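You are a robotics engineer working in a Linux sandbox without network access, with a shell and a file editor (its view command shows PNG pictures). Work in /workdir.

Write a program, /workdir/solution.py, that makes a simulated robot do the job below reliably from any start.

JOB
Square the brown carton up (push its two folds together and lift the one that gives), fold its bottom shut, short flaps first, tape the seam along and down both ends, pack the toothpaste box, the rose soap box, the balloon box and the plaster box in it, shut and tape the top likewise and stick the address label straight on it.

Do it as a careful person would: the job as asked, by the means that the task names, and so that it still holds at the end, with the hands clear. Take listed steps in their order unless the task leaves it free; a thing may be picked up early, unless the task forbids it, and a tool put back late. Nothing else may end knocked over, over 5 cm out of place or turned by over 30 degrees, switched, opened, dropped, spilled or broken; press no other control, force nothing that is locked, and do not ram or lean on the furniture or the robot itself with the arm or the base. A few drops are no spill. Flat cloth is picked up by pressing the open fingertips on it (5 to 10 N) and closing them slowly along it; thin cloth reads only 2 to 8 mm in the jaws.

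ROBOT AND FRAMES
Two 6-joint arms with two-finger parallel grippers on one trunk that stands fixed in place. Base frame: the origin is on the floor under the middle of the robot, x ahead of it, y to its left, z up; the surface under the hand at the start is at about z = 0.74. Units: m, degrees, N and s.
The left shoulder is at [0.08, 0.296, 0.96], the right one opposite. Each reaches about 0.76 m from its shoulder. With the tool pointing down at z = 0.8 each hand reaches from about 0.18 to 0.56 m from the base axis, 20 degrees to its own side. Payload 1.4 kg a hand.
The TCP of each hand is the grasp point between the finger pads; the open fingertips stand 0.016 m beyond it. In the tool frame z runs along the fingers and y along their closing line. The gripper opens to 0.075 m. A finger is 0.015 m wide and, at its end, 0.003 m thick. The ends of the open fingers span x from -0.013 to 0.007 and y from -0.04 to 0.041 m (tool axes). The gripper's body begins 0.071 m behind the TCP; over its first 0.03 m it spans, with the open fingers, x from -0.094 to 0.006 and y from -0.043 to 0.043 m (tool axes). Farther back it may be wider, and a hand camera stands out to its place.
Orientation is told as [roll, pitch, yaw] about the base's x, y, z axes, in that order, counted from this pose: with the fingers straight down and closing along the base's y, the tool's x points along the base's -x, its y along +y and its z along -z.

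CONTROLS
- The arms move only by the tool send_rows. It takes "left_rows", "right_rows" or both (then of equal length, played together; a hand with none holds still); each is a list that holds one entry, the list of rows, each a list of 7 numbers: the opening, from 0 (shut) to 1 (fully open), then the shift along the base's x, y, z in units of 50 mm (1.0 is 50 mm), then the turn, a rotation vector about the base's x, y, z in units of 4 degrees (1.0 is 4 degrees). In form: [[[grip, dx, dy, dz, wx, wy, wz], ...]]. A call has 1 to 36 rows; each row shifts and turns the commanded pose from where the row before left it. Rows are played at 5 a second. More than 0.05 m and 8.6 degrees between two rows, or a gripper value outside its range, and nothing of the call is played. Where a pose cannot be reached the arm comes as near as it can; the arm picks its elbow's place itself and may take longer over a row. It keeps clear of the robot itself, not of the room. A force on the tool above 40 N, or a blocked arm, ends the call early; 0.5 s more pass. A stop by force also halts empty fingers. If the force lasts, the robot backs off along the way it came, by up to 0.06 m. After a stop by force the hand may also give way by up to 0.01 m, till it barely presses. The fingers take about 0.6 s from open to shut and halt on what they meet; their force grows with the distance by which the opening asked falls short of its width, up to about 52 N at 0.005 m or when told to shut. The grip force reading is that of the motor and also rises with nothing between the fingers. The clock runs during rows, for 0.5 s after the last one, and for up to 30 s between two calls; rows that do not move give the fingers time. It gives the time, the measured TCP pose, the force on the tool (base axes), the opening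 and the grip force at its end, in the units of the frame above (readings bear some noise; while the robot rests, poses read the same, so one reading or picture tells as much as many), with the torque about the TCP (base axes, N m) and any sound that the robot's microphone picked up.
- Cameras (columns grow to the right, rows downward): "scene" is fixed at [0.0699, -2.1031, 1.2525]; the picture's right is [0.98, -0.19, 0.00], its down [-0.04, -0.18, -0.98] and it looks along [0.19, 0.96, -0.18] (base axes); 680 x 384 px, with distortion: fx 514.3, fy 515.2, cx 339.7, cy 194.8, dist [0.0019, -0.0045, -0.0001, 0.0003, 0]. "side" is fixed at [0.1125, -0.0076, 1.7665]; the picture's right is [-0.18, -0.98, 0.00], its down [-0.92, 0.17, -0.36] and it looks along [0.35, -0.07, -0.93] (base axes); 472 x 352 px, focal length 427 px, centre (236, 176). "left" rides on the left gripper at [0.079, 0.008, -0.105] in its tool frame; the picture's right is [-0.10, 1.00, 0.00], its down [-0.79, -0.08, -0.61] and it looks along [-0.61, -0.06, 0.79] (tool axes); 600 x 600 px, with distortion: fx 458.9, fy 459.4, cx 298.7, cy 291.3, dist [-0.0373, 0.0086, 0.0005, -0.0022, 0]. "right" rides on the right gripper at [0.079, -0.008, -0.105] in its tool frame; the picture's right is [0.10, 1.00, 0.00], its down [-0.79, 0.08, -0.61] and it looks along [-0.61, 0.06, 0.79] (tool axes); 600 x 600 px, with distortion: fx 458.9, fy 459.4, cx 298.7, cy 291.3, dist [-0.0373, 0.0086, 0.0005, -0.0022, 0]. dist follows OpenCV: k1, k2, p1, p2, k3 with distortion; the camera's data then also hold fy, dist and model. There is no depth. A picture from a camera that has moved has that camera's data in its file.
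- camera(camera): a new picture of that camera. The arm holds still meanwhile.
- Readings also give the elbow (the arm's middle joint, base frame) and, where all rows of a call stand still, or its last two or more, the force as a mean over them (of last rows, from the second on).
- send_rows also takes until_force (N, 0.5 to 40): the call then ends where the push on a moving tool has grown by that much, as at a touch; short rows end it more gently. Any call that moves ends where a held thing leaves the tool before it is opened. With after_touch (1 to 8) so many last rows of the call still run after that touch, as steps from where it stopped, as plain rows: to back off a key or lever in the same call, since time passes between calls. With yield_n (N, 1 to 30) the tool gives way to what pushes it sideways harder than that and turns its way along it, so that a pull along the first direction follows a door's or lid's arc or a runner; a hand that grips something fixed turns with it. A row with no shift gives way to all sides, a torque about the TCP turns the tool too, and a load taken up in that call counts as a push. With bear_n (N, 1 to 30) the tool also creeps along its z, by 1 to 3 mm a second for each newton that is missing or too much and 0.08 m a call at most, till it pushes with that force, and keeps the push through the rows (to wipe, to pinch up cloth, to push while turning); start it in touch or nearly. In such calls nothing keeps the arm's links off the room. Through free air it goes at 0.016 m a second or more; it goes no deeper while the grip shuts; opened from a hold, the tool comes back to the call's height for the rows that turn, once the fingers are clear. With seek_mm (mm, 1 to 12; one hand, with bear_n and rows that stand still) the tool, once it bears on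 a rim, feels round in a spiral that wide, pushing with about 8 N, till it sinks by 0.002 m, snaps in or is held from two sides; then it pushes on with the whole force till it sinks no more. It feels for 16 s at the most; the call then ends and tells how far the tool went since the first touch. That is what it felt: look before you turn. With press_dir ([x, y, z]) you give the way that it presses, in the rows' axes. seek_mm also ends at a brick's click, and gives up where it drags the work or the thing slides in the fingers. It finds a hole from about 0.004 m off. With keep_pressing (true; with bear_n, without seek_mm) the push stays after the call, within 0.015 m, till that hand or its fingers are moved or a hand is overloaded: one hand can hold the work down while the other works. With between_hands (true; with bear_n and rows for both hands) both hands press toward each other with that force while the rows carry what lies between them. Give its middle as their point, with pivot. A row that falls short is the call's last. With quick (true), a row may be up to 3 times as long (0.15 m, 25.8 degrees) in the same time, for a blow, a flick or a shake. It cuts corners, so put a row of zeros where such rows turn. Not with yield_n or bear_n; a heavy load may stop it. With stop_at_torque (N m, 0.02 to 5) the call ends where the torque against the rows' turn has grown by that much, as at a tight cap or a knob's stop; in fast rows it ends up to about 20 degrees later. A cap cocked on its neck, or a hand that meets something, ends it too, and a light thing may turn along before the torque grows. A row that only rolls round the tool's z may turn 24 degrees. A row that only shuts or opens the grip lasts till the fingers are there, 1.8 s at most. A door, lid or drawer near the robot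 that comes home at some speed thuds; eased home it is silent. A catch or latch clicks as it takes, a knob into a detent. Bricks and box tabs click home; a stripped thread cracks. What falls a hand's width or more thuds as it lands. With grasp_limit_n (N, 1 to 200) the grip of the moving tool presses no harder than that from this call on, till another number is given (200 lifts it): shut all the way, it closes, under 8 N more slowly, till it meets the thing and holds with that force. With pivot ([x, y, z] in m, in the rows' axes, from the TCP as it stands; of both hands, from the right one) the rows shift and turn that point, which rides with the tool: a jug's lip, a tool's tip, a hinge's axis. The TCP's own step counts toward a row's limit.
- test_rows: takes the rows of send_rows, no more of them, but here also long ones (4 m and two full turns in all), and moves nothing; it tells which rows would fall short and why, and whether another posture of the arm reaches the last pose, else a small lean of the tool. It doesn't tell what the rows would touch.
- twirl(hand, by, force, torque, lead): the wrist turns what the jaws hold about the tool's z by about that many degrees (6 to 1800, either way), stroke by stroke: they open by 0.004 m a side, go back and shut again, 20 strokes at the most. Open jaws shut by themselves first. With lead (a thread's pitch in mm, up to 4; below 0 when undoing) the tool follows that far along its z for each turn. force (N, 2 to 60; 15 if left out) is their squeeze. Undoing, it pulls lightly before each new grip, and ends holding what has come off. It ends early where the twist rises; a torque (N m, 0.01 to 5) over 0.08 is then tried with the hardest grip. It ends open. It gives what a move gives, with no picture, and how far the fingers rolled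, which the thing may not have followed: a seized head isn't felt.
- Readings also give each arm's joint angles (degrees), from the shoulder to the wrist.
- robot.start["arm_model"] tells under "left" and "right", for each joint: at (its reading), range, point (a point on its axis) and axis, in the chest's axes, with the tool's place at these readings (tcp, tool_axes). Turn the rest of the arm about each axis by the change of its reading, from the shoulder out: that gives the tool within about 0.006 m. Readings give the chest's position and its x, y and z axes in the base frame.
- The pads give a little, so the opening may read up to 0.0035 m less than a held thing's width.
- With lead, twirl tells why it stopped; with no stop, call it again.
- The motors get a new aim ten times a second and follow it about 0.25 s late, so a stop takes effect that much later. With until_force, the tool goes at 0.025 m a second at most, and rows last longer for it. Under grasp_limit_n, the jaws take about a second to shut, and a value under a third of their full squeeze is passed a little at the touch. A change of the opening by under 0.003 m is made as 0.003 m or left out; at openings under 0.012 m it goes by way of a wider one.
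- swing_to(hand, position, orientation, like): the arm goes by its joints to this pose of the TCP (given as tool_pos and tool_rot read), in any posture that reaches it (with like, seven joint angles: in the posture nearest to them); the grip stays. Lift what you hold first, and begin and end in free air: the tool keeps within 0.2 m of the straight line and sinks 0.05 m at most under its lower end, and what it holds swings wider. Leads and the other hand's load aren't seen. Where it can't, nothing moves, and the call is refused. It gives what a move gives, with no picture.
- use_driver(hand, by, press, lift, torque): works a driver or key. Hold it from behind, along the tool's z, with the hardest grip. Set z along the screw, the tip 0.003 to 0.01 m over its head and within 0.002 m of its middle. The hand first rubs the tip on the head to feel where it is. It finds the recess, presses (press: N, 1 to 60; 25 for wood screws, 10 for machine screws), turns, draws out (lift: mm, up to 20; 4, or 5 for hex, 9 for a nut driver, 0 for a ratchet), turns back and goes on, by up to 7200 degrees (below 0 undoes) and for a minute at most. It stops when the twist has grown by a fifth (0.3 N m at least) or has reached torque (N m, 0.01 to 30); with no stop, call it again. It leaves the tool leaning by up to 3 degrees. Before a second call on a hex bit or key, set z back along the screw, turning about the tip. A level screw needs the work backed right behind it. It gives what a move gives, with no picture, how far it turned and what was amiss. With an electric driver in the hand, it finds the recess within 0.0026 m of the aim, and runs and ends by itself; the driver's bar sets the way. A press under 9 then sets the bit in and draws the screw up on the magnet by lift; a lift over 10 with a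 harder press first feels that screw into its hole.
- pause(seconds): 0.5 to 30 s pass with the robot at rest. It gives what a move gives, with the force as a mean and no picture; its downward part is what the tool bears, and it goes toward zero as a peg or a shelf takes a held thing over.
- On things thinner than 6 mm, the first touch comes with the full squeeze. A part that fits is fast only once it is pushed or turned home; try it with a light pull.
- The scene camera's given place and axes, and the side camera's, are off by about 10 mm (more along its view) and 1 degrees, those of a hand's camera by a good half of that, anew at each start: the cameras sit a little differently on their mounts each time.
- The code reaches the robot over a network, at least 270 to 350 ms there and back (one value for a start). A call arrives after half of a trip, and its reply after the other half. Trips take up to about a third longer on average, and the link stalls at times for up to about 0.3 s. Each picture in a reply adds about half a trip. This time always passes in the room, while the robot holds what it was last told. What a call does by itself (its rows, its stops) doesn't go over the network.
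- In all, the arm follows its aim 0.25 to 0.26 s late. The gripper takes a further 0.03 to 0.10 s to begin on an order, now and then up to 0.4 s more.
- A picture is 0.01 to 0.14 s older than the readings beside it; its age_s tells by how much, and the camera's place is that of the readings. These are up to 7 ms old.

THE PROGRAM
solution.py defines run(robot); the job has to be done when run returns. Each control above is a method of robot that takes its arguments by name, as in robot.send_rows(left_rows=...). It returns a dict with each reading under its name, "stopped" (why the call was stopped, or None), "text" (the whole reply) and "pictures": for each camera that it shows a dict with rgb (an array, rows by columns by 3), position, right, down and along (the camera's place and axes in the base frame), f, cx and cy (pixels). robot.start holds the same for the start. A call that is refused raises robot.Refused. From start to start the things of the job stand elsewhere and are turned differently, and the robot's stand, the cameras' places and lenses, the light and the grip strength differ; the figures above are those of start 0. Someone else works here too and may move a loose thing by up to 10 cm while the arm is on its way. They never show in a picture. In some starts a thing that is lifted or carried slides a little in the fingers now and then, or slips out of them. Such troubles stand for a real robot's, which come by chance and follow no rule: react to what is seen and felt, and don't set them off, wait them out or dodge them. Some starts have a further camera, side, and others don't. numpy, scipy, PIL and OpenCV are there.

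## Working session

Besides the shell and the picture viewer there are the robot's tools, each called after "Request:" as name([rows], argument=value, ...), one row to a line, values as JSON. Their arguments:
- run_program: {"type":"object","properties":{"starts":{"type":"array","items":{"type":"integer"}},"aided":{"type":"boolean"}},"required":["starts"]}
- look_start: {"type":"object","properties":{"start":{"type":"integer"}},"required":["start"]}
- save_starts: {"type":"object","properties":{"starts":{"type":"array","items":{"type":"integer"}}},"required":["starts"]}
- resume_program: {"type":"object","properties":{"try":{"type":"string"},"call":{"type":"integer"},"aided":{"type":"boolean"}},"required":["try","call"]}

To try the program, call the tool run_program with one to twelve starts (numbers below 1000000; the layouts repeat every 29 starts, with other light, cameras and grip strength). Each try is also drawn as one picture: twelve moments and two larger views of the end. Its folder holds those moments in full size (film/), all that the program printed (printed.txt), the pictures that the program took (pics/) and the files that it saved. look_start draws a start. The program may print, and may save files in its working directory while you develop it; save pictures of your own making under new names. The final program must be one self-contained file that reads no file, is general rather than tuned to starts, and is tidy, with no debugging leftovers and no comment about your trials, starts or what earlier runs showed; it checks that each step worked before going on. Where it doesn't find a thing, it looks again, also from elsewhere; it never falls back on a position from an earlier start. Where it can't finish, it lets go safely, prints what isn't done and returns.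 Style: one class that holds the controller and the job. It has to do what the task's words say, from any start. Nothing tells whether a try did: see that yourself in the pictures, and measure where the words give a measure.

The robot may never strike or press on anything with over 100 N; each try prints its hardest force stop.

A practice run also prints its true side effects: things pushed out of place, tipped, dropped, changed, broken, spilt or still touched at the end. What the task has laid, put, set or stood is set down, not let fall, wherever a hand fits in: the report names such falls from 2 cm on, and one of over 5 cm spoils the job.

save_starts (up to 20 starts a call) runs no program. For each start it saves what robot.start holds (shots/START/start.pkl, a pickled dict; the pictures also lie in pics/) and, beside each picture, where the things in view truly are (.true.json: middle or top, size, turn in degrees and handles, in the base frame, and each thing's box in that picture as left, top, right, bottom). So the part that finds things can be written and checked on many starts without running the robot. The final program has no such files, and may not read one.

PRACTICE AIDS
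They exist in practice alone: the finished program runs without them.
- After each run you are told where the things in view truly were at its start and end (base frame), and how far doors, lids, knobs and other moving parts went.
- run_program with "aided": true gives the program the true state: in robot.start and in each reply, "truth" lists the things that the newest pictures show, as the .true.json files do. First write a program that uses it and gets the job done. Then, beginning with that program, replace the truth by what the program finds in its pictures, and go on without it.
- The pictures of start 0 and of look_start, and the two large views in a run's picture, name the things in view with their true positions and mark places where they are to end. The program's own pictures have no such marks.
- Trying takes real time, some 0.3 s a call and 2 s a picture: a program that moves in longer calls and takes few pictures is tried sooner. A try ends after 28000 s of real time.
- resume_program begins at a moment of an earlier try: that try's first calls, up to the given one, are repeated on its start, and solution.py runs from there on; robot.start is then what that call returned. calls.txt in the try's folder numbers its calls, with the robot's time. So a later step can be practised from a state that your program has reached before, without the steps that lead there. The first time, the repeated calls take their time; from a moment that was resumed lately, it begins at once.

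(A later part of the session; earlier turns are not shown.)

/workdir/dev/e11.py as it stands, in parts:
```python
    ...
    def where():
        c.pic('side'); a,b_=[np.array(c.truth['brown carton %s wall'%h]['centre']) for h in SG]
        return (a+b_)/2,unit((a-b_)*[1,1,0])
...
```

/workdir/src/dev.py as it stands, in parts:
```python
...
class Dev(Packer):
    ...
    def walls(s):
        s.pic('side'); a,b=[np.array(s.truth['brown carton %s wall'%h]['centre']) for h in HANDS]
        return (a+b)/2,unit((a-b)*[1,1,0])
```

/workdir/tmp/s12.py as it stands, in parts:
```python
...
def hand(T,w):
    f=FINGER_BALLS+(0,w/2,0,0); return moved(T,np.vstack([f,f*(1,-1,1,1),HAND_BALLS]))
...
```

```bash
cd /workdir; mkdir -p old; cp -r src old/src1
cat > src/p0.py <<'EOF'
"""Erects, packs, tapes and labels a carton with two arms.

Poses are 4 x 4 matrices in the base frame; lengths are in metres and angles in degrees. Things are modelled as sets of
blocks, which serve both to find them in the hands' pictures and to keep the arms clear of them.
"""
import itertools
from types import SimpleNamespace

import cv2
import numpy as np
from scipy.optimize import least_squares
from scipy.spatial.transform import Rotation

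X, Y, Z = np.eye(3)
TABLE = 0.74

HANDS = {'left': 1, 'right': -1}
TIP = 0.016
JAW = 0.075
JOINT_RANGE = np.array([[-148, 173], [-88, 118], [2, 175], [-88, 88], [2, 178], [-118, 118]], float)
MOTOR_STIFFNESS = np.array([300, 400, 400, 14, 12, 11.0])
LINK_SAG = np.array([0.05, 0.05, 0.13, 0.4, 0.4, 0.4])
LENS = np.array([0.079, 0, -0.105])
FINGER_BALLS = np.array([[0, 0.002, 0.011, 0.005], [-0.008, 0.004, -0.006, 0.011], [-0.02, 0.009, -0.029, 0.019],
                         [-0.055, 0.012, -0.048, 0.017], [-0.08, 0.012, -0.058, 0.014]])
PALM_BALLS = np.array([[x, y, -0.074, 0.019] for x in (-0.077, -0.044, -0.011) for y in (-0.03, 0, 0.03)]
                      + [[-0.044, 0, z, 0.034] for z in (-0.11, -0.145, -0.18)])
CAMERA_BALLS = np.array([[x, 0, -0.125, 0.012] for x in (0.005, 0.022, 0.039, 0.056)] + [[0.087, 0, -0.118, 0.022]])

# Colour and size of each box, in the order of packing.
BOXES = {'toothpaste box': ('teal', (0.135, 0.038, 0.032)), 'rose soap box': ('pink', (0.082, 0.054, 0.03)),
         'balloon box': ('yellow', (0.072, 0.048, 0.036)), 'plaster box': ('blue', (0.078, 0.05, 0.026))}
LABEL = (0.114, 0.076, 0.0004)
FEEDER_TOP = 0.075
GUN_MIDDLE = 0.029
ROLLER = np.array([0.1415, -0.0505, 0])

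# Hue, its spread, and the least and greatest strength of each colour, in logarithmic chroma.
COLOURS = {'teal': (181, 22, 0.35, 9), 'pink': (18, 32, 0.2, 9), 'yellow': (-82, 11, 0.5, 9), 'blue': (132, 26, 0.3, 9),
           'brown': (-57, 17, 0.24, 1.5), 'orange': (-66, 14, 0.65, 9), 'green': (214, 40, 0.06, 0.33),
           'white': (0, 180, 0, 0.075), 'navy': (125, 40, 0.15, 0.9)}


# -------------------------------------------------------------------- geometry

def cos(a):
    return np.cos(np.radians(a))


def sin(a):
    return np.sin(np.radians(a))


def length(v):
    return np.linalg.norm(v, axis=-1)


def unit(v):
    return np.asarray(v, float) / np.linalg.norm(v)


def cross(a, b):
    return a[..., [1, 2, 0]] * b[..., [2, 0, 1]] - a[..., [2, 0, 1]] * b[..., [1, 2, 0]]


def level(a):
    """The level unit vector with bearing a."""
    return np.array([cos(a), sin(a), 0.0])


def bearing(v):
    return np.degrees(np.arctan2(v[1], v[0]))


def wrap(a, period=360):
    return (a + period / 2) % period - period / 2


def pose(p=(0, 0, 0), R=np.eye(3)):
    T = np.eye(4)
    T[:3, :3], T[:3, 3] = R, p
    return T


def spun(vector):
    return cv2.Rodrigues(np.radians(vector))[0]


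def turn(axis, a, about=(0, 0, 0)):
    """The rotation by a about an axis through a point."""
    R = spun(unit(axis) * a)
    return pose(about - R @ np.asarray(about, float), R)


def on_table(x, y, yaw):
    return pose((x, y, TABLE)) @ turn(Z, yaw)


def raised(T, height):
    return pose(height * Z) @ T


def aimed(p, z, x=None, y=None):
    """The pose at p with this z axis and its x or y axis as near as may be to the one given."""
    z = unit(z)
    x = unit(cross(y, z) if x is None else x - z * (x @ z))
    return pose(p, np.column_stack([x, cross(z, x), z]))


def tip_at(p, z, x=None, y=None):
    """The tool pose with the fingertips at p."""
    return aimed(p, z, x, y) @ pose(-TIP * Z)


def apply(T, points):
    return np.asarray(points, float) @ T[:3, :3].T + T[:3, 3]


def step(A, B):
    """Shift and rotation vector that lead from pose A to pose B."""
    return B[:3, 3] - A[:3, 3], Rotation.from_matrix(B[:3, :3] @ A[:3, :3].T).as_rotvec(degrees=True)


def blend(A, B, k):
    shift, spin = step(A, B)
    return pose(A[:3, 3] + k * shift, spun(k * spin) @ A[:3, :3])


inverse = np.linalg.inv


def block(T, size, at=(0, 0, 0)):
    """A cuboid, as the map from the unit cube."""
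    return T @ pose(at, np.diag(size))


def disc(T, radius, height, at):
    return [block(T @ pose(at) @ turn(Z, a), (1.974 * radius, 0.393 * radius, height)) for a in np.arange(0, 180, 22.5)]


def spots(blocks, pitch, fill=1.0):
    """Points that fill the blocks, or that share of them, about `pitch` apart."""
    rows = lambda size: np.linspace(-fill / 2, fill / 2, int(size / pitch) + 2) if size > 0.006 else [0]
    return np.vstack([apply(B, list(itertools.product(*map(rows, length(B[:3, :3].T))))) for B in blocks])


def balls_at(points, radius):
    return np.column_stack([points, np.broadcast_to(radius, len(points))])


def moved(T, balls):
    return balls_at(apply(T, balls[:, :3]), balls[:, 3])


def gap(balls, others):
    """The least distance between two sets of balls."""
    return (length(balls[:, None, :3] - others[:, :3]) - balls[:, 3:] - others[:, 3]).min()


def clearance(balls, blocks):
    """The least distance from balls to blocks."""
    size = np.linalg.norm(blocks[:, :3, :3], axis=1)[:, None]
    out = np.abs((balls[:, :3] - blocks[:, None, :3, 3]) @ blocks[:, :3, :3]) / size - size / 2
    return (length(np.maximum(out, 0)) + np.minimum(out.max(2), 0) - balls[:, 3]).min()


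def carton_blocks(K, shear, upper, lower):
    """The carton's panels: z along the tube, y along its long walls, and flaps in the order far, left, near, right."""
    across, blocks = 0.085 * level(-shear), []
    for k, (middle, facing) in enumerate(((across, 0), (0.12 * Y, 90 - shear), (-across, 180), (-0.12 * Y, 270 - shear))):
        wall, (width, height) = K @ pose(middle) @ turn(Z, facing) @ pose(0.00175 * X), ((0.24, 0.101), (0.17, 0.094))[k % 2]
        blocks.append(block(wall, (0.0035, width, height)))
        for end, angles in ((0, upper), (180, lower)):
            hinge = wall @ turn(X, end) @ pose(height / 2 * Z) @ turn(Y, -angles[k])
            blocks.append(block(hinge, (0.0035, width - 0.006, 0.0855), 0.04275 * Z))
    return np.array(blocks)


EOF
cat > src/p1.py <<'EOF'
# -------------------------------------------------------------------- pictures

CUBE_EDGES = [np.roll([[a, b, -0.5], [a, b, 0.5]], k, 1) for k in range(3) for a in (-0.5, 0.5) for b in (-0.5, 0.5)]


def chroma(rgb):
    logs = np.log(rgb + 4)
    return logs[..., ::2] - logs[..., 1:2]


def develop(picture):
    """A picture with a mask for each colour; the green table sets its white balance."""
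    rgb = cv2.GaussianBlur(np.asarray(picture['rgb'], np.float32), (0, 0), 0.7)
    c, light = chroma(cv2.GaussianBlur(rgb, (0, 0), 0.8)), rgb.max(-1)
    table = c[(np.abs(c.sum(-1) + 0.26) < 0.13) & (np.abs(c[..., 0] - c[..., 1]) < 0.16) & (light > 90)]
    c -= (np.median(table[::7], 0) if len(table) > 8000 else (-0.1, -0.12)) + np.array([0.12, 0.08])
    hue, strength = np.degrees(np.arctan2(c[..., 1], c[..., 0])), length(c)
    lit = {'white': light > 150, 'navy': light < 90}
    masks = {name: (np.abs(wrap(hue - mid)) < spread) & (low < strength) & (strength < high) & lit.get(name, light > 55)
             for name, (mid, spread, low, high) in COLOURS.items()}
    masks['dark'] = (light < 55) | (light < 95) & (strength < 0.45) & ~(masks['green'] & (light > 70))
    axes = Rotation.from_matrix(np.column_stack([picture[k] for k in ('right', 'down', 'along')])).as_matrix()
    return SimpleNamespace(rgb=rgb, masks=masks, camera=pose(picture['position'], axes),
                           f=np.array([picture['f'], picture.get('fy', picture['f'])]),
                           centre=np.array([picture['cx'], picture['cy']]), dist=picture.get('dist', np.zeros(5)))


def project(view, points):
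    """Pixels of points given in the camera's frame; outside the picture for points that it cannot show."""
    xy = points[..., :2] / np.maximum(points[..., 2:], 1e-3)
    x, y = xy[..., :1], xy[..., 1:]
    r2, (k1, k2, p1, p2, k3) = x * x + y * y, view.dist
    bent = xy * (1 + r2 * (k1 + r2 * (k2 + r2 * k3)) + 2 * (p1 * y + p2 * x)) + r2 * (p2, p1)
    return np.where(r2 < 1.2, bent * view.f + view.centre, -99).astype(np.float32)


def sample(image, pixels, outside=0):
    """The image at a table of pixels."""
    return cv2.remap(image.astype(np.float32, copy=False), pixels, None, cv2.INTER_LINEAR, borderValue=(outside,) * 3)


def unclear(view, colour):
    """Where a picture tells nothing about a thing of this colour: on the dark robot and on the white print of boxes."""
    masks = view.masks
    if colour in ('white', 'navy'):
        return masks['dark'] & ~masks['navy'] | masks['white'] & (colour == 'navy')
    return masks['dark'] | masks['white'] & (colour not in ('brown', 'orange'))


def evidence(view, colour, points):
    """For a table of points in the base frame: 1 where the picture shows the colour, -1 where it shows another."""
    image = np.where(view.masks[colour], 1, unclear(view, colour) - 1.0)
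    return sample(image, project(view, apply(inverse(view.camera), points)))


def hidden(rays, blocks, reach=np.inf):
    """Which rays from the origin meet a block within `reach` times their length."""
    into = inverse(blocks)
    along = np.einsum('kij,nj->nki', into[:, :3, :3], rays) + 1e-12
    ends = (np.array([-0.5, 0.5])[:, None, None, None] - into[:, :3, 3]) / along
    return (np.maximum(ends.min(0).max(-1), 0) < np.minimum(ends.max(0).min(-1), reach)).any(1)


def placed(blocks, index, places):
    return np.einsum('nij,nj->ni', blocks[index, :3, :3], places) + blocks[index, :3, 3]


def edges(view, blocks, colour, radius):
    """Matches the outline of blocks (in the camera's frame) with the border of a colour, within `radius` pixels.

    Returns for each match the block, the place on it, and the normal of the plane of sight that it should lie in.
    """
    outline = []
    for i, (B, eye) in enumerate(zip(blocks, inverse(blocks)[:, :3, 3])):
        for ends in CUBE_EDGES:
            if (ends.sum(0) * eye > 0.5).sum() == 1:
                a, b = apply(B, ends)
                normal, n = unit(cross(a, b)), int(length(b - a) / 0.006 + 0.4)
                normal *= -np.sign(normal @ B[:3, 3])
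                outline += [(i, *(ends[0] + (k + 0.5) / n * (ends[1] - ends[0])), *normal) for k in range(n)]
    outline = np.reshape(outline, (-1, 7))
    rays = placed(blocks, outline[:, 0].astype(int), outline[:, 1:4])
    rays /= length(rays)[:, None]
    keep = (project(view, rays) > 0).all(1) & ~hidden(rays + 2 * outline[:, 4:] / view.f[0], blocks)
    index, places, out, rays = outline[keep, 0].astype(int), outline[keep, 1:4], outline[keep, 4:], rays[keep]
    if not keep.any():
        return index, places, out
    steps = np.arange(-radius - 4, radius + 5)
    pixels = project(view, rays[:, None] + steps[:, None] * out[:, None] / view.f[0])
    own, other = sample(view.masks[colour], pixels), 1 - sample(view.masks[colour] | unclear(view, colour), pixels, 1)
    border = np.min([own[:, :-8], own[:, 1:-7], other[:, 7:-1], other[:, 8:]], 0) > 0.7
    first, rows = np.argmin(np.where(border, np.abs(steps[4:-4]), 1e3), 1), np.arange(len(index))[:, None]
    middle = np.clip(first + own[rows, first[:, None] + np.arange(9)].sum(1).astype(int), 3, len(steps) - 4)
    across = sample(view.rgb, pixels)[rows, middle[:, None] + np.arange(-3, 4)]
    across -= across[:, -1:]
    share = np.einsum('nkc,nc->nk', across, across[:, 0]) / (length(across[:, :1]) ** 2 + 1e-6)
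    offset, keep = steps[middle] - 3.5 + np.clip(share, 0, 1).sum(1), border.any(1)
    return index[keep], places[keep], (out - offset[:, None] / view.f[0] * rays)[keep]


def fit(views, model, spread, radii):
    """Fits model(x), which gives the cameras' poses and a list of (colour, blocks), to the colour borders in the views.

    x is expected within `spread` of zero. Returns it, its uncertainty and the number of matches that agree with it.
    """
    spread = np.asarray(spread, float)
    x, nudges = np.zeros(len(spread)), 1e-3 * np.eye(len(spread))

    def misses(x):
        cameras, parts = model(x * spread)
        cameras, rows = inverse(cameras), [np.zeros(0)]
        for i, j, (index, places, normals) in matches:
            points = apply(cameras[i], placed(parts[j][1], index, places))
            rows.append(views[i].f[0] * (points * normals).sum(1) / length(points))
        return np.concatenate(rows)

    for radius in radii:
        cameras, parts = model(x * spread)
        matches = [(i, j, edges(view, inverse(cameras[i]) @ blocks, colour, radius))
                   for i, view in enumerate(views) for j, (colour, blocks) in enumerate(parts)]
        matches = [match for match in matches if len(match[2][0])]
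        miss, change, scale = misses(x), np.zeros(len(x)), radius / 4
        slopes = np.column_stack([(misses(x + nudge) - miss) / 1e-3 for nudge in nudges])
        for _ in range(8):
            weights = 1 / (scale ** 2 + (miss + slopes @ change) ** 2) / 9
            doubt = inverse(slopes.T * weights @ slopes + np.eye(len(x)))
            change = -doubt @ (slopes.T * weights @ miss + x)
        x += change
    return x * spread, np.sqrt(np.diag(doubt)) * spread, (np.abs(miss + slopes @ change) < 1.5).sum()


EOF
cat > src/p2.py <<'EOF'
class Packer:
    def __init__(self, robot):
        self.robot, self.reading = robot, robot.start
        self.random = np.random.default_rng(0)
        self.offsets = {h: np.zeros(6) for h in HANDS}
        self.mounts = {h: np.eye(4) for h in HANDS}
        self.held = {h: None for h in HANDS}
        self.opening = {h: min(1.0, self.width(h) / JAW) for h in HANDS}
        self.aim, self.sent, self.lens = {}, {}, {}
        self.places, self.sizes = {}, {name: size for name, (_, size) in BOXES.items()}
        self.carton = SimpleNamespace(lying=True, shear=87.7, upper=np.zeros(4), lower=np.zeros(4))
        self.table = SimpleNamespace(near=0.15, far=0.8, right=-0.75, left=0.75)
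        self.furniture = [block(pose((0, 0, 0.8)), (0.3, 0.8, 0.18)), block(pose((0, 0, 1.2)), (0.16, 0.12, 0.8)),
                          block(pose((0.5, 0, TABLE - 0.1)), (1.2, 2.4, 0.2))]
        for h in HANDS:
            self.rebase(h)

    # ---------------------------------------------------------------- kinematics

    @staticmethod
    def joints(h, T):
        """The joint angles for a tool pose; the elbow's is less than 14 where the pose is too far away."""
        side, x, z = HANDS[h], T[:3, 0], T[:3, 2]
        wrist = T[:3, 3] - 0.1664 * z - 0.044 * x - (0.06, 0.3 * side, 0.96)
        out = level(bearing(wrist))
        pitch = wrap(bearing((z[2], z @ out)) - 90) + 90
        r, up = wrist @ out - 0.02 - 0.074 * sin(pitch), wrist[2] - 0.074 * cos(pitch)
        bend = np.degrees(np.arccos(np.clip((r * r + up * up - 0.264 ** 2 - 0.2522 ** 2) / (2 * 0.264 * 0.2522), -1, 1)))
        shoulder = bearing((up, r)) - bearing((0.264 + 0.2522 * cos(bend), 0.2522 * sin(bend)))
        x0 = cos(pitch) * out - sin(pitch) * Z
        return np.array([-side * bearing(out), shoulder, bend + 13.76, pitch - shoulder - bend - 13.76,
                         90 + side * np.degrees(np.arcsin(np.clip(z @ cross(Z, out), -1, 1))),
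                         -side * bearing((x @ x0, z @ cross(x0, x)))])

    @staticmethod
    def chain(h, q):
        """Tool pose, points on the six joint axes and those axes, for joint angles q."""
        side, out = HANDS[h], level(-HANDS[h] * q[0])
        across, link = cross(Z, out), lambda a: sin(a) * out + cos(a) * Z
        base = np.array([0.06, 0.3 * side, 0.96])
        shoulder = base + 0.02 * out
        elbow = shoulder + 0.264 * link(q[1])
        forearm = elbow + 0.2522 * link(q[1] + q[2] - 13.76)
        ahead, x0 = link(q[1] + q[2] + q[3]), link(q[1] + q[2] + q[3] + 90)
        wrist = forearm + 0.074 * ahead
        z = sin(q[4]) * ahead - side * cos(q[4]) * across
        x = cos(q[5]) * x0 - side * sin(q[5]) * cross(z, x0)
        return (pose(wrist + 0.1664 * z + 0.044 * x, np.column_stack([x, cross(z, x), z])),
                np.array([base, shoulder, elbow, forearm, wrist, wrist]),
                np.array([-side * Z, across, across, across, -side * x0, -side * z]))

    def limits(self, h):
        low, high = JOINT_RANGE.T + self.offsets[h]
        return np.maximum(low, (-999, -999, 26, -999, -999, -999)), high

    def margin(self, h, *poses):
        """The least distance of any joint from its limits in these poses; negative where one is out of reach."""
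        (low, high), q = self.limits(h), np.array([self.joints(h, T) for T in poses])
        return min((q - low).min(), (high - q).min())

    def reachable(self, h, T):
        """The joint angles for T, or for the nearest pose that the arm can take; the place counts most."""
        q, (low, high) = self.joints(h, T), self.limits(h)
        if min((q - low).min(), (high - q).min()) >= 1.5:
            return q

        def miss(angles):
            shift, spin = step(self.chain(h, angles)[0], T)
            return np.r_[1500 * shift, spin]
        return least_squares(miss, np.clip(q, low + 1.6, high - 1.6), bounds=(low + 1.5, high - 1.5), max_nfev=25).x

    def weights(self, h, q):
        """The torques that the arm's own weight and that of its load put on the joints."""
        T, points, axes = self.chain(h, q)
        torque = lambda at, weight: cross(axes, at - points)[:, 2] * -weight
        own = torque(apply(T, (-0.035, 0, -0.11)), 7.8)
        for k, weight in ((1, 14.7), (2, 9.8), (3, 3.9)):
            own += torque((points[k] + points[k + 1]) / 2, weight) * (np.arange(6) <= k)
        held = self.held[h]
        return own, torque(apply(T @ held.pose, (0.02, 0, 0)), held.weight) if held else np.zeros(6)

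    def motors(self, h):
        return np.delete(self.reading[h + '_joint angles'], 2)

    def tool(self, h):
        """Where the tool truly is: the motors' readings, corrected for their offsets and for the sag of the links."""
        q = self.motors(h) + self.offsets[h]
        return self.chain(h, q + LINK_SAG * sum(self.weights(h, q)))[0]

    def command(self, h, T):
        """The pose to ask of the robot for the tool to come to rest at T."""
        q = self.reachable(h, T)
        own, load = self.weights(h, q)
        q = q - self.offsets[h] - LINK_SAG * (own + load) - np.degrees(load / MOTOR_STIFFNESS)
        return self.chain(h, np.clip(q, *(JOINT_RANGE + (0.5, -0.5)).T))[0]

    def pushing(self, h, T, force, at=None):
        """The aim under which the soft arm rests at T while it pushes with this force, by default with its fingertips."""
        q = self.reachable(h, T)
        T, points, axes = self.chain(h, q)
        torques = cross(axes, (apply(T, TIP * Z) if at is None else at) - points) @ force
        return self.chain(h, q + np.degrees(torques / MOTOR_STIFFNESS))[0]

    def body(self, h, q, opening=None):
        """Balls (x, y, z, radius) that fill the fingers (the first ten), the hand, the arm and the camera (the last five)."""
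        finger = FINGER_BALLS + (0, JAW / 2 * (self.opening[h] if opening is None else opening), 0, 0)
        T, (_, shoulder, elbow, forearm, wrist, _), axes = self.chain(h, q)
        knee = elbow + 0.06 * cross(unit(forearm - elbow), axes[1])
        return np.vstack([moved(T, np.stack([finger, finger * (1, -1, 1, 1)], 1).reshape(-1, 4)), moved(T, PALM_BALLS),
                          balls_at([wrist + 0.06 * HANDS[h] * axes[4], forearm, elbow], (0.036, 0.04, 0.048)),
                          balls_at(np.linspace(knee, forearm, 7)[1:-1], 0.032),
                          balls_at(np.linspace(shoulder, elbow, 6)[1:-1], 0.042), moved(T, CAMERA_BALLS)])

    def bulk(self, h, q=None, opening=None):
        """The balls of an arm and of what it holds, by default as it stands."""
        q = self.joints(h, self.tool(h)) if q is None else q
        balls, held = self.body(h, q, opening), self.held[h]
        return np.vstack([balls, moved(self.chain(h, q)[0] @ held.pose, held.balls)]) if held else balls

    # ---------------------------------------------------------------- motion

    @staticmethod
    def other(h):
        return 'left' if h == 'right' else 'right'

    def fingertip(self, h):
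        return apply(self.tool(h), TIP * Z)

    def force(self, h):
        return np.array(self.reading[h + '_force'])

    def width(self, h):
        return self.reading[h + '_gripper_width']

    def rebase(self, h):
        """Takes the place where a free hand has come to rest for its aim."""
        self.aim[h] = self.tool(h)
        self.sent[h] = self.command(h, self.aim[h])

    def play(self, paths, **options):
        """Sends lists of (aim, opening), one list a hand. Returns whether they were played to their end."""
        sent, rows = {h: self.sent[h] for h in paths}, []
        for goals in zip(*paths.values()):
            ends = {h: self.command(h, T) for h, (T, _) in zip(paths, goals)}
            steps = {h: step(sent[h], ends[h]) for h in paths}
            n = int(max(max(length(shift) / 0.049, length(spin) / 8.5) for shift, spin in steps.values())) + 1
            rows += n * [{h: [float(v) for v in (opening, *(steps[h][0] / n / 0.05), *(steps[h][1] / n / 4))]
                          for h, (_, opening) in zip(paths, goals)}]
            sent = ends
        for first in range(0, len(rows), 36):
            self.reading = self.robot.send_rows(**{h + '_rows': [[row[h] for row in rows[first:first + 36]]] for h in paths},
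                                                **options)
            if self.reading['stopped']:
                for h in HANDS:
                    self.aim[h], self.sent[h] = self.tool(h), self.chain(h, self.motors(h))[0]
                self.opening.update({h: rows[first][h][0] for h in paths})
                return False
        for h, path in paths.items():
            (self.aim[h], self.opening[h]), self.sent[h] = path[-1], sent[h]
            if h + ' hand out of reach' in self.reading['text']:
                self.rebase(h)
        return True

    def move(self, left=None, right=None, speed=0.03, spin=7, **options):
        """Moves along straight lines, by at most `speed` and `spin` a row.

        A hand's goal is a pose, a (pose, opening), or a list of such, which the hands pass together.
        """
        goals = {h: g if isinstance(g, list) else [g] for h, g in zip(HANDS, (left, right)) if g is not None}
        paths = {h: [(self.aim[h], self.opening[h])] for h in goals}
        for i in range(max(map(len, goals.values()))):
            leg = {}
            for h, way in goals.items():
                goal, (start, opening) = way[min(i, len(way) - 1)], paths[h][-1]
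                leg[h] = (start, *goal) if isinstance(goal, tuple) else (start, goal, opening)
            n = int(max(length(d) / limit for A, B, _ in leg.values() for d, limit in zip(step(A, B), (speed, spin))) + 0.999) or 1
            for h, (A, B, opening) in leg.items():
                paths[h] += [(blend(A, B, k / n), opening) for k in range(1, n + 1)]
        return self.play({h: path[1:] for h, path in paths.items()}, **options)

    def set_jaws(self, h, opening, **options):
        self.play({h: [(self.aim[h], opening)] * 2}, **options)

    def roominess(self, h, blocks, opening=None):
        """A function of an arm's joint angles: how far it then is from the blocks and from the other arm."""
        others = self.bulk(self.other(h))

        def room(q):
            balls = self.bulk(h, q, opening)
            return min(clearance(balls, blocks), gap(balls, others) - 0.01)
        return room

    def route(self, h, start, goal, room):
        """Joint angles that lead from start to goal through free air, or None."""
        ends, (low, high) = [(q, room(q) - 0.002) for q in (start, goal)], self.limits(h)
        span = lambda a, b: length((a - b) * (1, 1, 0.8, 0.5, 0.5, 0.25))
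        free = lambda q: room(q) >= min(0.025, *(had + 0.001 * span(q, end) for end, had in ends))
        clear = lambda a, b: all(map(free, self.random.permutation(np.linspace(a, b, int(span(a, b) / 2) + 3)[1:-1])))
        if clear(start, goal):
            return [start, goal]
        trees, found = ([[start]], [[goal]]), []
        for attempt in range(900):
            q = start + (goal - start) * self.random.uniform(-0.1, 1.1) + self.random.normal(0, 8 + attempt / 12, 6)
            q = np.clip(q, low + 4, high - 4)
            if free(q):
                ways = [next((way + [q] for way in sorted(tree, key=lambda way: span(way[-1], q))[:3] if clear(way[-1], q)), None)
                        for tree in trees]
                if all(ways):
                    found.append(ways[0] + ways[1][-2::-1])
                for tree, way in zip(trees, ways):
                    tree += [way] if way else []
            if found and attempt + 20 * len(found) > 70:
                return min(found, key=lambda way: sum(map(span, way, way[1:])))

    def travel(self, h, T, opening=None, blocks=None):
        """Takes a hand to a pose round whatever is in its way; the other arm makes room if it is free to."""
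        opening = self.opening[h] if opening is None else opening
        blocks = self.obstacles() if blocks is None else blocks
        start, goal = self.reachable(h, self.aim[h]), self.reachable(h, T)
        way = self.route(h, start, goal, self.roominess(h, blocks, max(opening, self.opening[h])))
        if way is None:
            raise RuntimeError(f'no free way for the {h} hand')
        path, pace = [], 0.7 if self.held[h] else 1
        for a, b in zip(way, way[1:]):
            poses = [self.chain(h, q)[0] for q in np.linspace(a, b, 11)]
            n = max(length(d) / limit for A, B in zip(poses, poses[1:]) for d, limit in zip(step(A, B), (0.0044, 0.8)))
            path += [(self.chain(h, q)[0], opening) for q in [*np.linspace(a, b, int(n / pace) + 2)[1:], b]]
        done = self.play({h: path})
        if done:
            self.rebase(h)
        return done

EOF
cat > src/p3.py <<'EOF'
    # ---------------------------------------------------------------- the things

    def carton_frame(self, T=None, form=None):
        """The frame in the middle of the carton's walls."""
        T, form = self.places['carton'] if T is None else T, form or self.carton
        if form.lying:
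            return T @ pose((0.0035 + 0.085 * cos(form.shear)) * Z) @ turn(Y, 90) @ turn(Z, 180) @ turn(Y, 180)
        return T @ pose((0.0525 if form.lower.any() else 0.136) * Z)

    def parts(self, name, T=None, form=None):
        """The (colour, blocks) of a thing that stands on the table at T."""
        T, form = self.places[name] if T is None else T, form or self.carton
        if name == 'carton':
            parts = {'brown': carton_blocks(self.carton_frame(T, form), form.shear, form.upper, form.lower)}
        elif name == 'label':
            parts = {'white': [block(T, LABEL, FEEDER_TOP * Z)], 'navy': [block(T, (0.118, 0.12, 0.074), (0.0265, 0, 0.037))]}
        elif name == 'tape gun':
            T = T @ pose(GUN_MIDDLE * Z)
            parts = {'orange': disc(T, 0.052, 0.048, (0.044, 0.0105, 0))
                     + [block(T @ pose((0.107, -0.026, 0)) @ turn(Z, -33), (0.07, 0.002, 0.048))],
                     'blue': [block(T, (0.14, 0.022, 0.03), (-0.0835, -0.0175, 0))]}
        else:
            parts = {BOXES[name][0]: [block(T, self.sizes[name], self.sizes[name][2] / 2 * Z)]}
        return [(colour, np.array(blocks)) for colour, blocks in parts.items()]

    def solid(self, name, T=None):
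        """All blocks of a thing, with the gun's black roller."""
        T = self.places[name] if T is None else T
        roller = [[block(T, (0.03, 0.045, 0.056), ROLLER + (-0.003, 0.01, GUN_MIDDLE))]] if name == 'tape gun' else []
        return np.concatenate([blocks for _, blocks in self.parts(name, T)] + roller)

    def obstacles(self, *skipped):
        return np.concatenate([self.furniture] + [self.solid(name) for name in self.places if name not in skipped])

    # ---------------------------------------------------------------- seeing

    def snap(self, h):
        """A new picture from a hand's camera."""
        view = develop(self.robot.camera(camera=h)['pictures'][h])
        read = pose(self.reading[h + '_tool_pos'],
                    Rotation.from_euler('xyz', self.reading[h + '_tool_rot'], degrees=True).as_matrix() * (-1, 1, -1))
        if h not in self.lens:
            self.lens[h] = SimpleNamespace(mount=inverse(read) @ view.camera, f=view.f, centre=view.centre, dist=view.dist)
        view.hand, view.tool = h, self.tool(h)
        view.camera = view.tool @ self.lens[h].mount @ self.mounts[h]
        return view

    def search(self, views, name, places):
        """That of the places (x, y, yaw) at which the views show a thing best, and how well, from -1 to 1."""
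        parts = [(colour, spots(blocks, 0.04, 0.8)) for colour, blocks in self.parts(name, pose(TABLE * Z))]
        score = np.zeros(len(places))
        x, y, c, s = places[:, :1], places[:, 1:2], cos(places[:, 2:]), sin(places[:, 2:])
        for colour, points in parts:
            a, b, z = self.random.permutation(points)[:60 if name == 'carton' else 24].T
            points = np.stack([x + c * a - s * b, y + s * a + c * b, z + 0 * x], -1)
            for view in views:
                if view.masks[colour].sum() > 100:
                    score += np.concatenate([evidence(view, colour, chunk).mean(1)
                                             for chunk in np.array_split(points, len(points) // 9000 + 1)])
        return places[np.argmax(score)]

    def guess(self, views, name, near=None, span=0.12, swing=30):
        """The rough place of a thing: anywhere on the table, or within span and swing of a place."""
        grid = lambda *axes: np.array(list(itertools.product(*axes)))
        if near is None:
            table, yaws = self.table, {'carton': range(-60, 61, 15), 'label': range(-75, 76, 25), 'tape gun': range(0, 360, 20)}
            places = grid(np.arange(table.near, table.far, 0.02), np.arange(table.right, table.left, 0.02),
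                          yaws.get(name, range(-90, 90, 30)))
        else:
            shifts = np.arange(-span, span + 0.001, 0.015)
            places = (*near[:2, 3], bearing(near[:, 0])) + grid(shifts, shifts, np.arange(-swing, swing + 1, 10))
        shifts = np.arange(-0.016, 0.017, 0.004)
        x, y, yaw = self.search(views, name, self.search(views, name, places) + grid(shifts, shifts, range(-18, 19, 3)))
        return on_table(x, y, yaw)

    def calibrate(self, views, names, radii):
        """Fits the offsets of the joints, the cameras' mounts and the places of things to the views."""
        def unpack(x):
            arms, things = x[:24].reshape(2, 12), x[24:].reshape(-1, 3)
            return ({h: self.offsets[h] + a[:6] for h, a in zip(HANDS, arms)},
                    {h: self.mounts[h] @ pose(a[6:9], spun(a[9:])) for h, a in zip(HANDS, arms)},
                    {name: self.places[name] @ pose((*t[:2], 0)) @ turn(Z, t[2]) for name, t in zip(names, things)})

        def model(x):
            offsets, mounts, places = unpack(x)
            return ([self.chain(v.hand, v.angles + offsets[v.hand])[0] @ self.lens[v.hand].mount @ mounts[v.hand] for v in views],
                    [(colour, places[name] @ blocks) for name in names for colour, blocks in shapes[name]])
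        shapes = {name: self.parts(name, np.eye(4)) for name in names}
        arm = [0.8, 0.8, 0.8, 2.5, 2.5, 2.5, 0.004, 0.004, 0.008, 0.5, 0.5, 0.5]
        x, doubt, agreeing = fit(views, model, 2 * arm + len(names) * [0.05, 0.05, 15], radii)
        for view, camera in zip(views, model(x)[0]):
            view.camera = camera
        self.offsets, self.mounts, places = unpack(x)
        self.places.update(places)
        return doubt, agreeing

EOF
python3 - <<'EOF'
exec(''.join(open(f'/workdir/src/p{i}.py').read() for i in range(4)))
np.set_printoptions(suppress=True,precision=3)
print(turn(Y,90)@turn(Z,180)@turn(Y,180)); print(turn(Y,-90))
EOF
```

```text
[[-0. -0. -1.  0.]
 [-0. -1.  0.  0.]
 [-1.  0.  0.  0.]
 [ 0.  0.  0.  1.]]
[[ 0.  0. -1.  0.]
 [ 0.  1.  0.  0.]
 [ 1.  0.  0.  0.]
 [ 0.  0.  0.  1.]]
```

```bash
cd /workdir; sed -i 's/ @ turn(Y, 90) @ turn(Z, 180) @ turn(Y, 180)/ @ turn(Y, -90)/' src/p3.py; grep -n "turn(Y, -90)" src/p3.py; ls src
cat > v/nb.py <<'EOF'
import glob,pickle,sys,time
exec(''.join(open(f).read() for f in sorted(glob.glob('/workdir/src/p[0-9]*.py'))))
from PIL import Image
np.set_printoptions(suppress=True,linewidth=170,precision=2)
I4=np.eye(4)
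def mm(v): return np.round(np.array(v)*1000).astype(int)
class FakeRobot: start=pickle.load(open('/workdir/shots/3/start.pkl','rb'))
LAY=pickle.load(open('/workdir/tmp/layouts.pkl','rb')); LAY=LAY if isinstance(LAY,dict) else dict(enumerate(LAY))
def truth_places(T):
    P={}
    for n in BOXES:
        if n in T: P[n]=on_table(*T[n]['centre'][:2],T[n]['yaw'])
    if 'address label' in T: t=T['address label']; P['label']=on_table(*t['centre'][:2],t['yaw']+90)
    if 'blue tape gun' in T: t=T['blue tape gun']; P['tape gun']=on_table(*t['centre'][:2],t['yaw'])
    t=T['brown carton inside']; P['carton']=on_table(*t['top'][:2],t['yaw']+90)@pose((.045,-.085,0))
    return P
def lens_of(h):
    p=FakeRobot.start['pictures'][h]; v=develop(p); r=FakeRobot.start
    read=pose(r[h+'_tool_pos'],Rotation.from_euler('xyz',r[h+'_tool_rot'],degrees=True).as_matrix()*(-1,1,-1))
    return SimpleNamespace(mount=inverse(read)@v.camera,f=v.f,centre=v.centre,dist=v.dist,dark=v.masks['dark'])
def draw(v,items,ms=None):
    im=np.clip(v.rgb,0,255).astype(np.uint8).copy()
    for blocks in items:
        for B in inverse(v.camera)@np.array(blocks):
            for e in CUBE_EDGES:
                P=project(v,apply(B,e[0]+np.linspace(0,1,8)[:,None]*(e[1]-e[0])))
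                for a,b in zip(P,P[1:]):
                    if min(a.min(),b.min())>-90: cv2.line(im,tuple((a*16).astype(int)),tuple((b*16).astype(int)),(255,0,0),1,cv2.LINE_AA,4)
    return im[::-1,::-1]
EOF
cat > v/design.py <<'EOF'
exec(open('v/nb.py').read())
c=Packer(FakeRobot); rng=np.random.default_rng(int(sys.argv[1])); lens={h:lens_of(h) for h in HANDS}
safe=np.array(c.furniture+[block(pose((.5,0,.78)),(.8,1.8,.16)),block(pose((.60,0,.74))@turn(Y,20),(.3,1.0,.3),(.15,0,.15))])
lay=[truth_places(LAY[k]) for k in (0,3,5,25,11,16,28,13)]
for P in lay: P.setdefault('tape gun',P['carton']@pose((.03,-.36,0)))
names=['carton',*BOXES,'label']
def visible(h,q,P):
    T=c.chain(h,q)[0]; K=T@lens[h].mount; R=apply(inverse(K),P); px=project(lens[h],R)
    return (px>5).all(1)&(px<594).all(1)&(sample(lens[h].dark,px[None],1)[0]<.1)
def outl(n,T):
    sz={'carton':(.27,.41,.01),'label':(.114,.076,.075)}.get(n) or BOXES[n][1]; out=[]
    for ax in (0,1):
        for s in (-.5,.5):
            for t in np.linspace(-.45,.45,9 if n=='carton' else 3):
                p=np.zeros(3); p[ax]=s*sz[ax]; p[1-ax]=t*sz[1-ax]; p[2]=sz[2]; out.append((apply(T,p),T[:3,1-ax]))
    return np.array(out)
O=[{n:outl(n,P[n]) for n in names if n in P} for P in lay]
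N=24+3*len(names); spread=np.r_[2*[.8,.8,.8,2.5,2.5,2.5,.004,.004,.008,.5,.5,.5],len(names)*[.05,.05,15]]
def info(h,q):
    T,pts,ax=c.chain(h,q); K=T@lens[h].mount; e=K[:3,3]; out=[]; o=12*(h=='right')
    for Ok,P in zip(O,lay):
        rows=[]
        for i,n in enumerate(names):
            if n not in Ok: continue
            p,d=Ok[n][:,0],Ok[n][:,1]; k=visible(h,q,p)
            for p,d in zip(p[k],d[k]):
                m=unit(cross(p-e,d))*460/length(p-e); r=np.zeros(N+6)
                r[o:o+6]=-np.radians(cross(ax,p-pts)@m); r[o+6:o+9]=-m@K[:3,:3]; r[o+9:o+12]=-np.radians(cross(p-e,m)@K[:3,:3])
                r[24+3*i:27+3*i]=m[0],m[1],np.radians(cross(Z,p-P[n][:3,3])@m); r[N:]=r[o+6:o+12]*[.0007,.0007,.0007,.1,.1,.1]; rows.append(r)
        J=np.reshape(rows,(-1,N+6))/1.2; J[:,:N]*=spread; H=J.T@J; out.append(H[:N,:N]-H[:N,N:]@inverse(H[N:,N:]+np.eye(6))@H[N:,:N])
    return np.array(out)
gx=np.array([(x,y,.76) for x in np.arange(.25,.75,.05) for y in np.arange(-.6,.65,.05)])
C=[]
while len(C)<700:
    q=np.array([rng.uniform(-30,45),rng.uniform(-15,55),rng.uniform(40,140),rng.uniform(-40,80),rng.uniform(35,150),rng.uniform(-105,105)]); q=np.round(q/5)*5
    B=c.body('left',q,1)
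    if clearance(B,safe)<.03 or (B[:,1]-B[:,3]).min()<.03: continue
    vis={h:visible(h,q,gx) for h in HANDS}
    if min(v.sum() for v in vis.values())<45: continue
    C.append((q,sum(info(h,q) for h in HANDS),vis))
W=[]
for h in HANDS:
    for k in range(60):
        q=np.array([rng.uniform(0,50),rng.uniform(10,60),rng.uniform(70,130),rng.uniform(-50,60),rng.uniform(30,150),rng.uniform(-110,110)]); T,pts,ax=c.chain(h,q)
        J=np.zeros((3,N)); o=12*(h=='right'); J[:,o:o+6]=np.radians(cross(ax,apply(T,TIP*Z)-pts)).T; W.append(J*spread)
W=np.vstack(W); WW=W.T@W/120
def cost(S):
    H=sum(C[i][1] for i in S)+np.eye(N); e=np.sqrt(np.trace(WW@inverse(H),axis1=1,axis2=2))*1000
    cov=sum(v.astype(int) for i in S for v in C[i][2].values()); return e.mean()+.5*e.max()+4*(cov<1).mean()+2*(cov<2).mean()+1*(cov<3).mean(),e,cov
S=list(range(7))
for it in range(3):
    for k in range(len(S)): S[k]=min(range(len(C)),key=lambda i:cost(S[:k]+[i]+S[k+1:])[0])
s,e,cov=cost(S); Q=np.array([C[i][0] for i in S])
d=lambda a,b: np.abs((a-b)*[1,1,1,.7,.7,.5]).max()
best=min(itertools.permutations(range(len(S))),key=lambda p: sum(d(Q[a],Q[b]) for a,b in zip(p,p[1:])))
print(round(s,2),e,[(cov<k).mean().round(2) for k in (1,2,3)]); print(Q[list(best)].astype(int).tolist())
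EOF
time (python3 v/design.py 0 > tmp/a & python3 v/design.py 1 > tmp/b; wait); cat tmp/a tmp/b
```

```text
7:            return T @ pose((0.0035 + 0.085 * cos(form.shear)) * Z) @ turn(Y, -90)
dev.py
p0.py
p1.py
p2.py
p3.py
2.33 [1.47 1.47 1.6  1.54 1.57 1.49 1.59 1.47] [np.float64(0.0), np.float64(0.0), np.float64(0.0)]
[[20, 0, 140, -25, 60, -95], [45, -5, 140, 20, 130, -75], [40, -10, 105, 65, 80, 10], [15, 50, 50, 65, 45, -45], [30, 30, 80, 75, 135, -100], [-30, 0, 120, 75, 55, -70], [-30, 0, 120, 45, 55, 65]]
2.55 [1.57 1.61 1.78 1.63 1.64 1.58 1.67 1.59] [np.float64(0.0), np.float64(0.0), np.float64(0.02)]
[[40, -5, 140, -5, 140, -95], [35, -10, 120, 30, 70, -55], [45, -15, 105, 80, 85, -35], [15, 45, 50, 65, 45, -30], [-25, 25, 70, 75, 75, -90], [-30, 0, 135, 70, 35, -5], [15, 20, 85, 75, 95, 100]]
real	0m45.205s
user	1m28.321s
sys	0m0.246s
```

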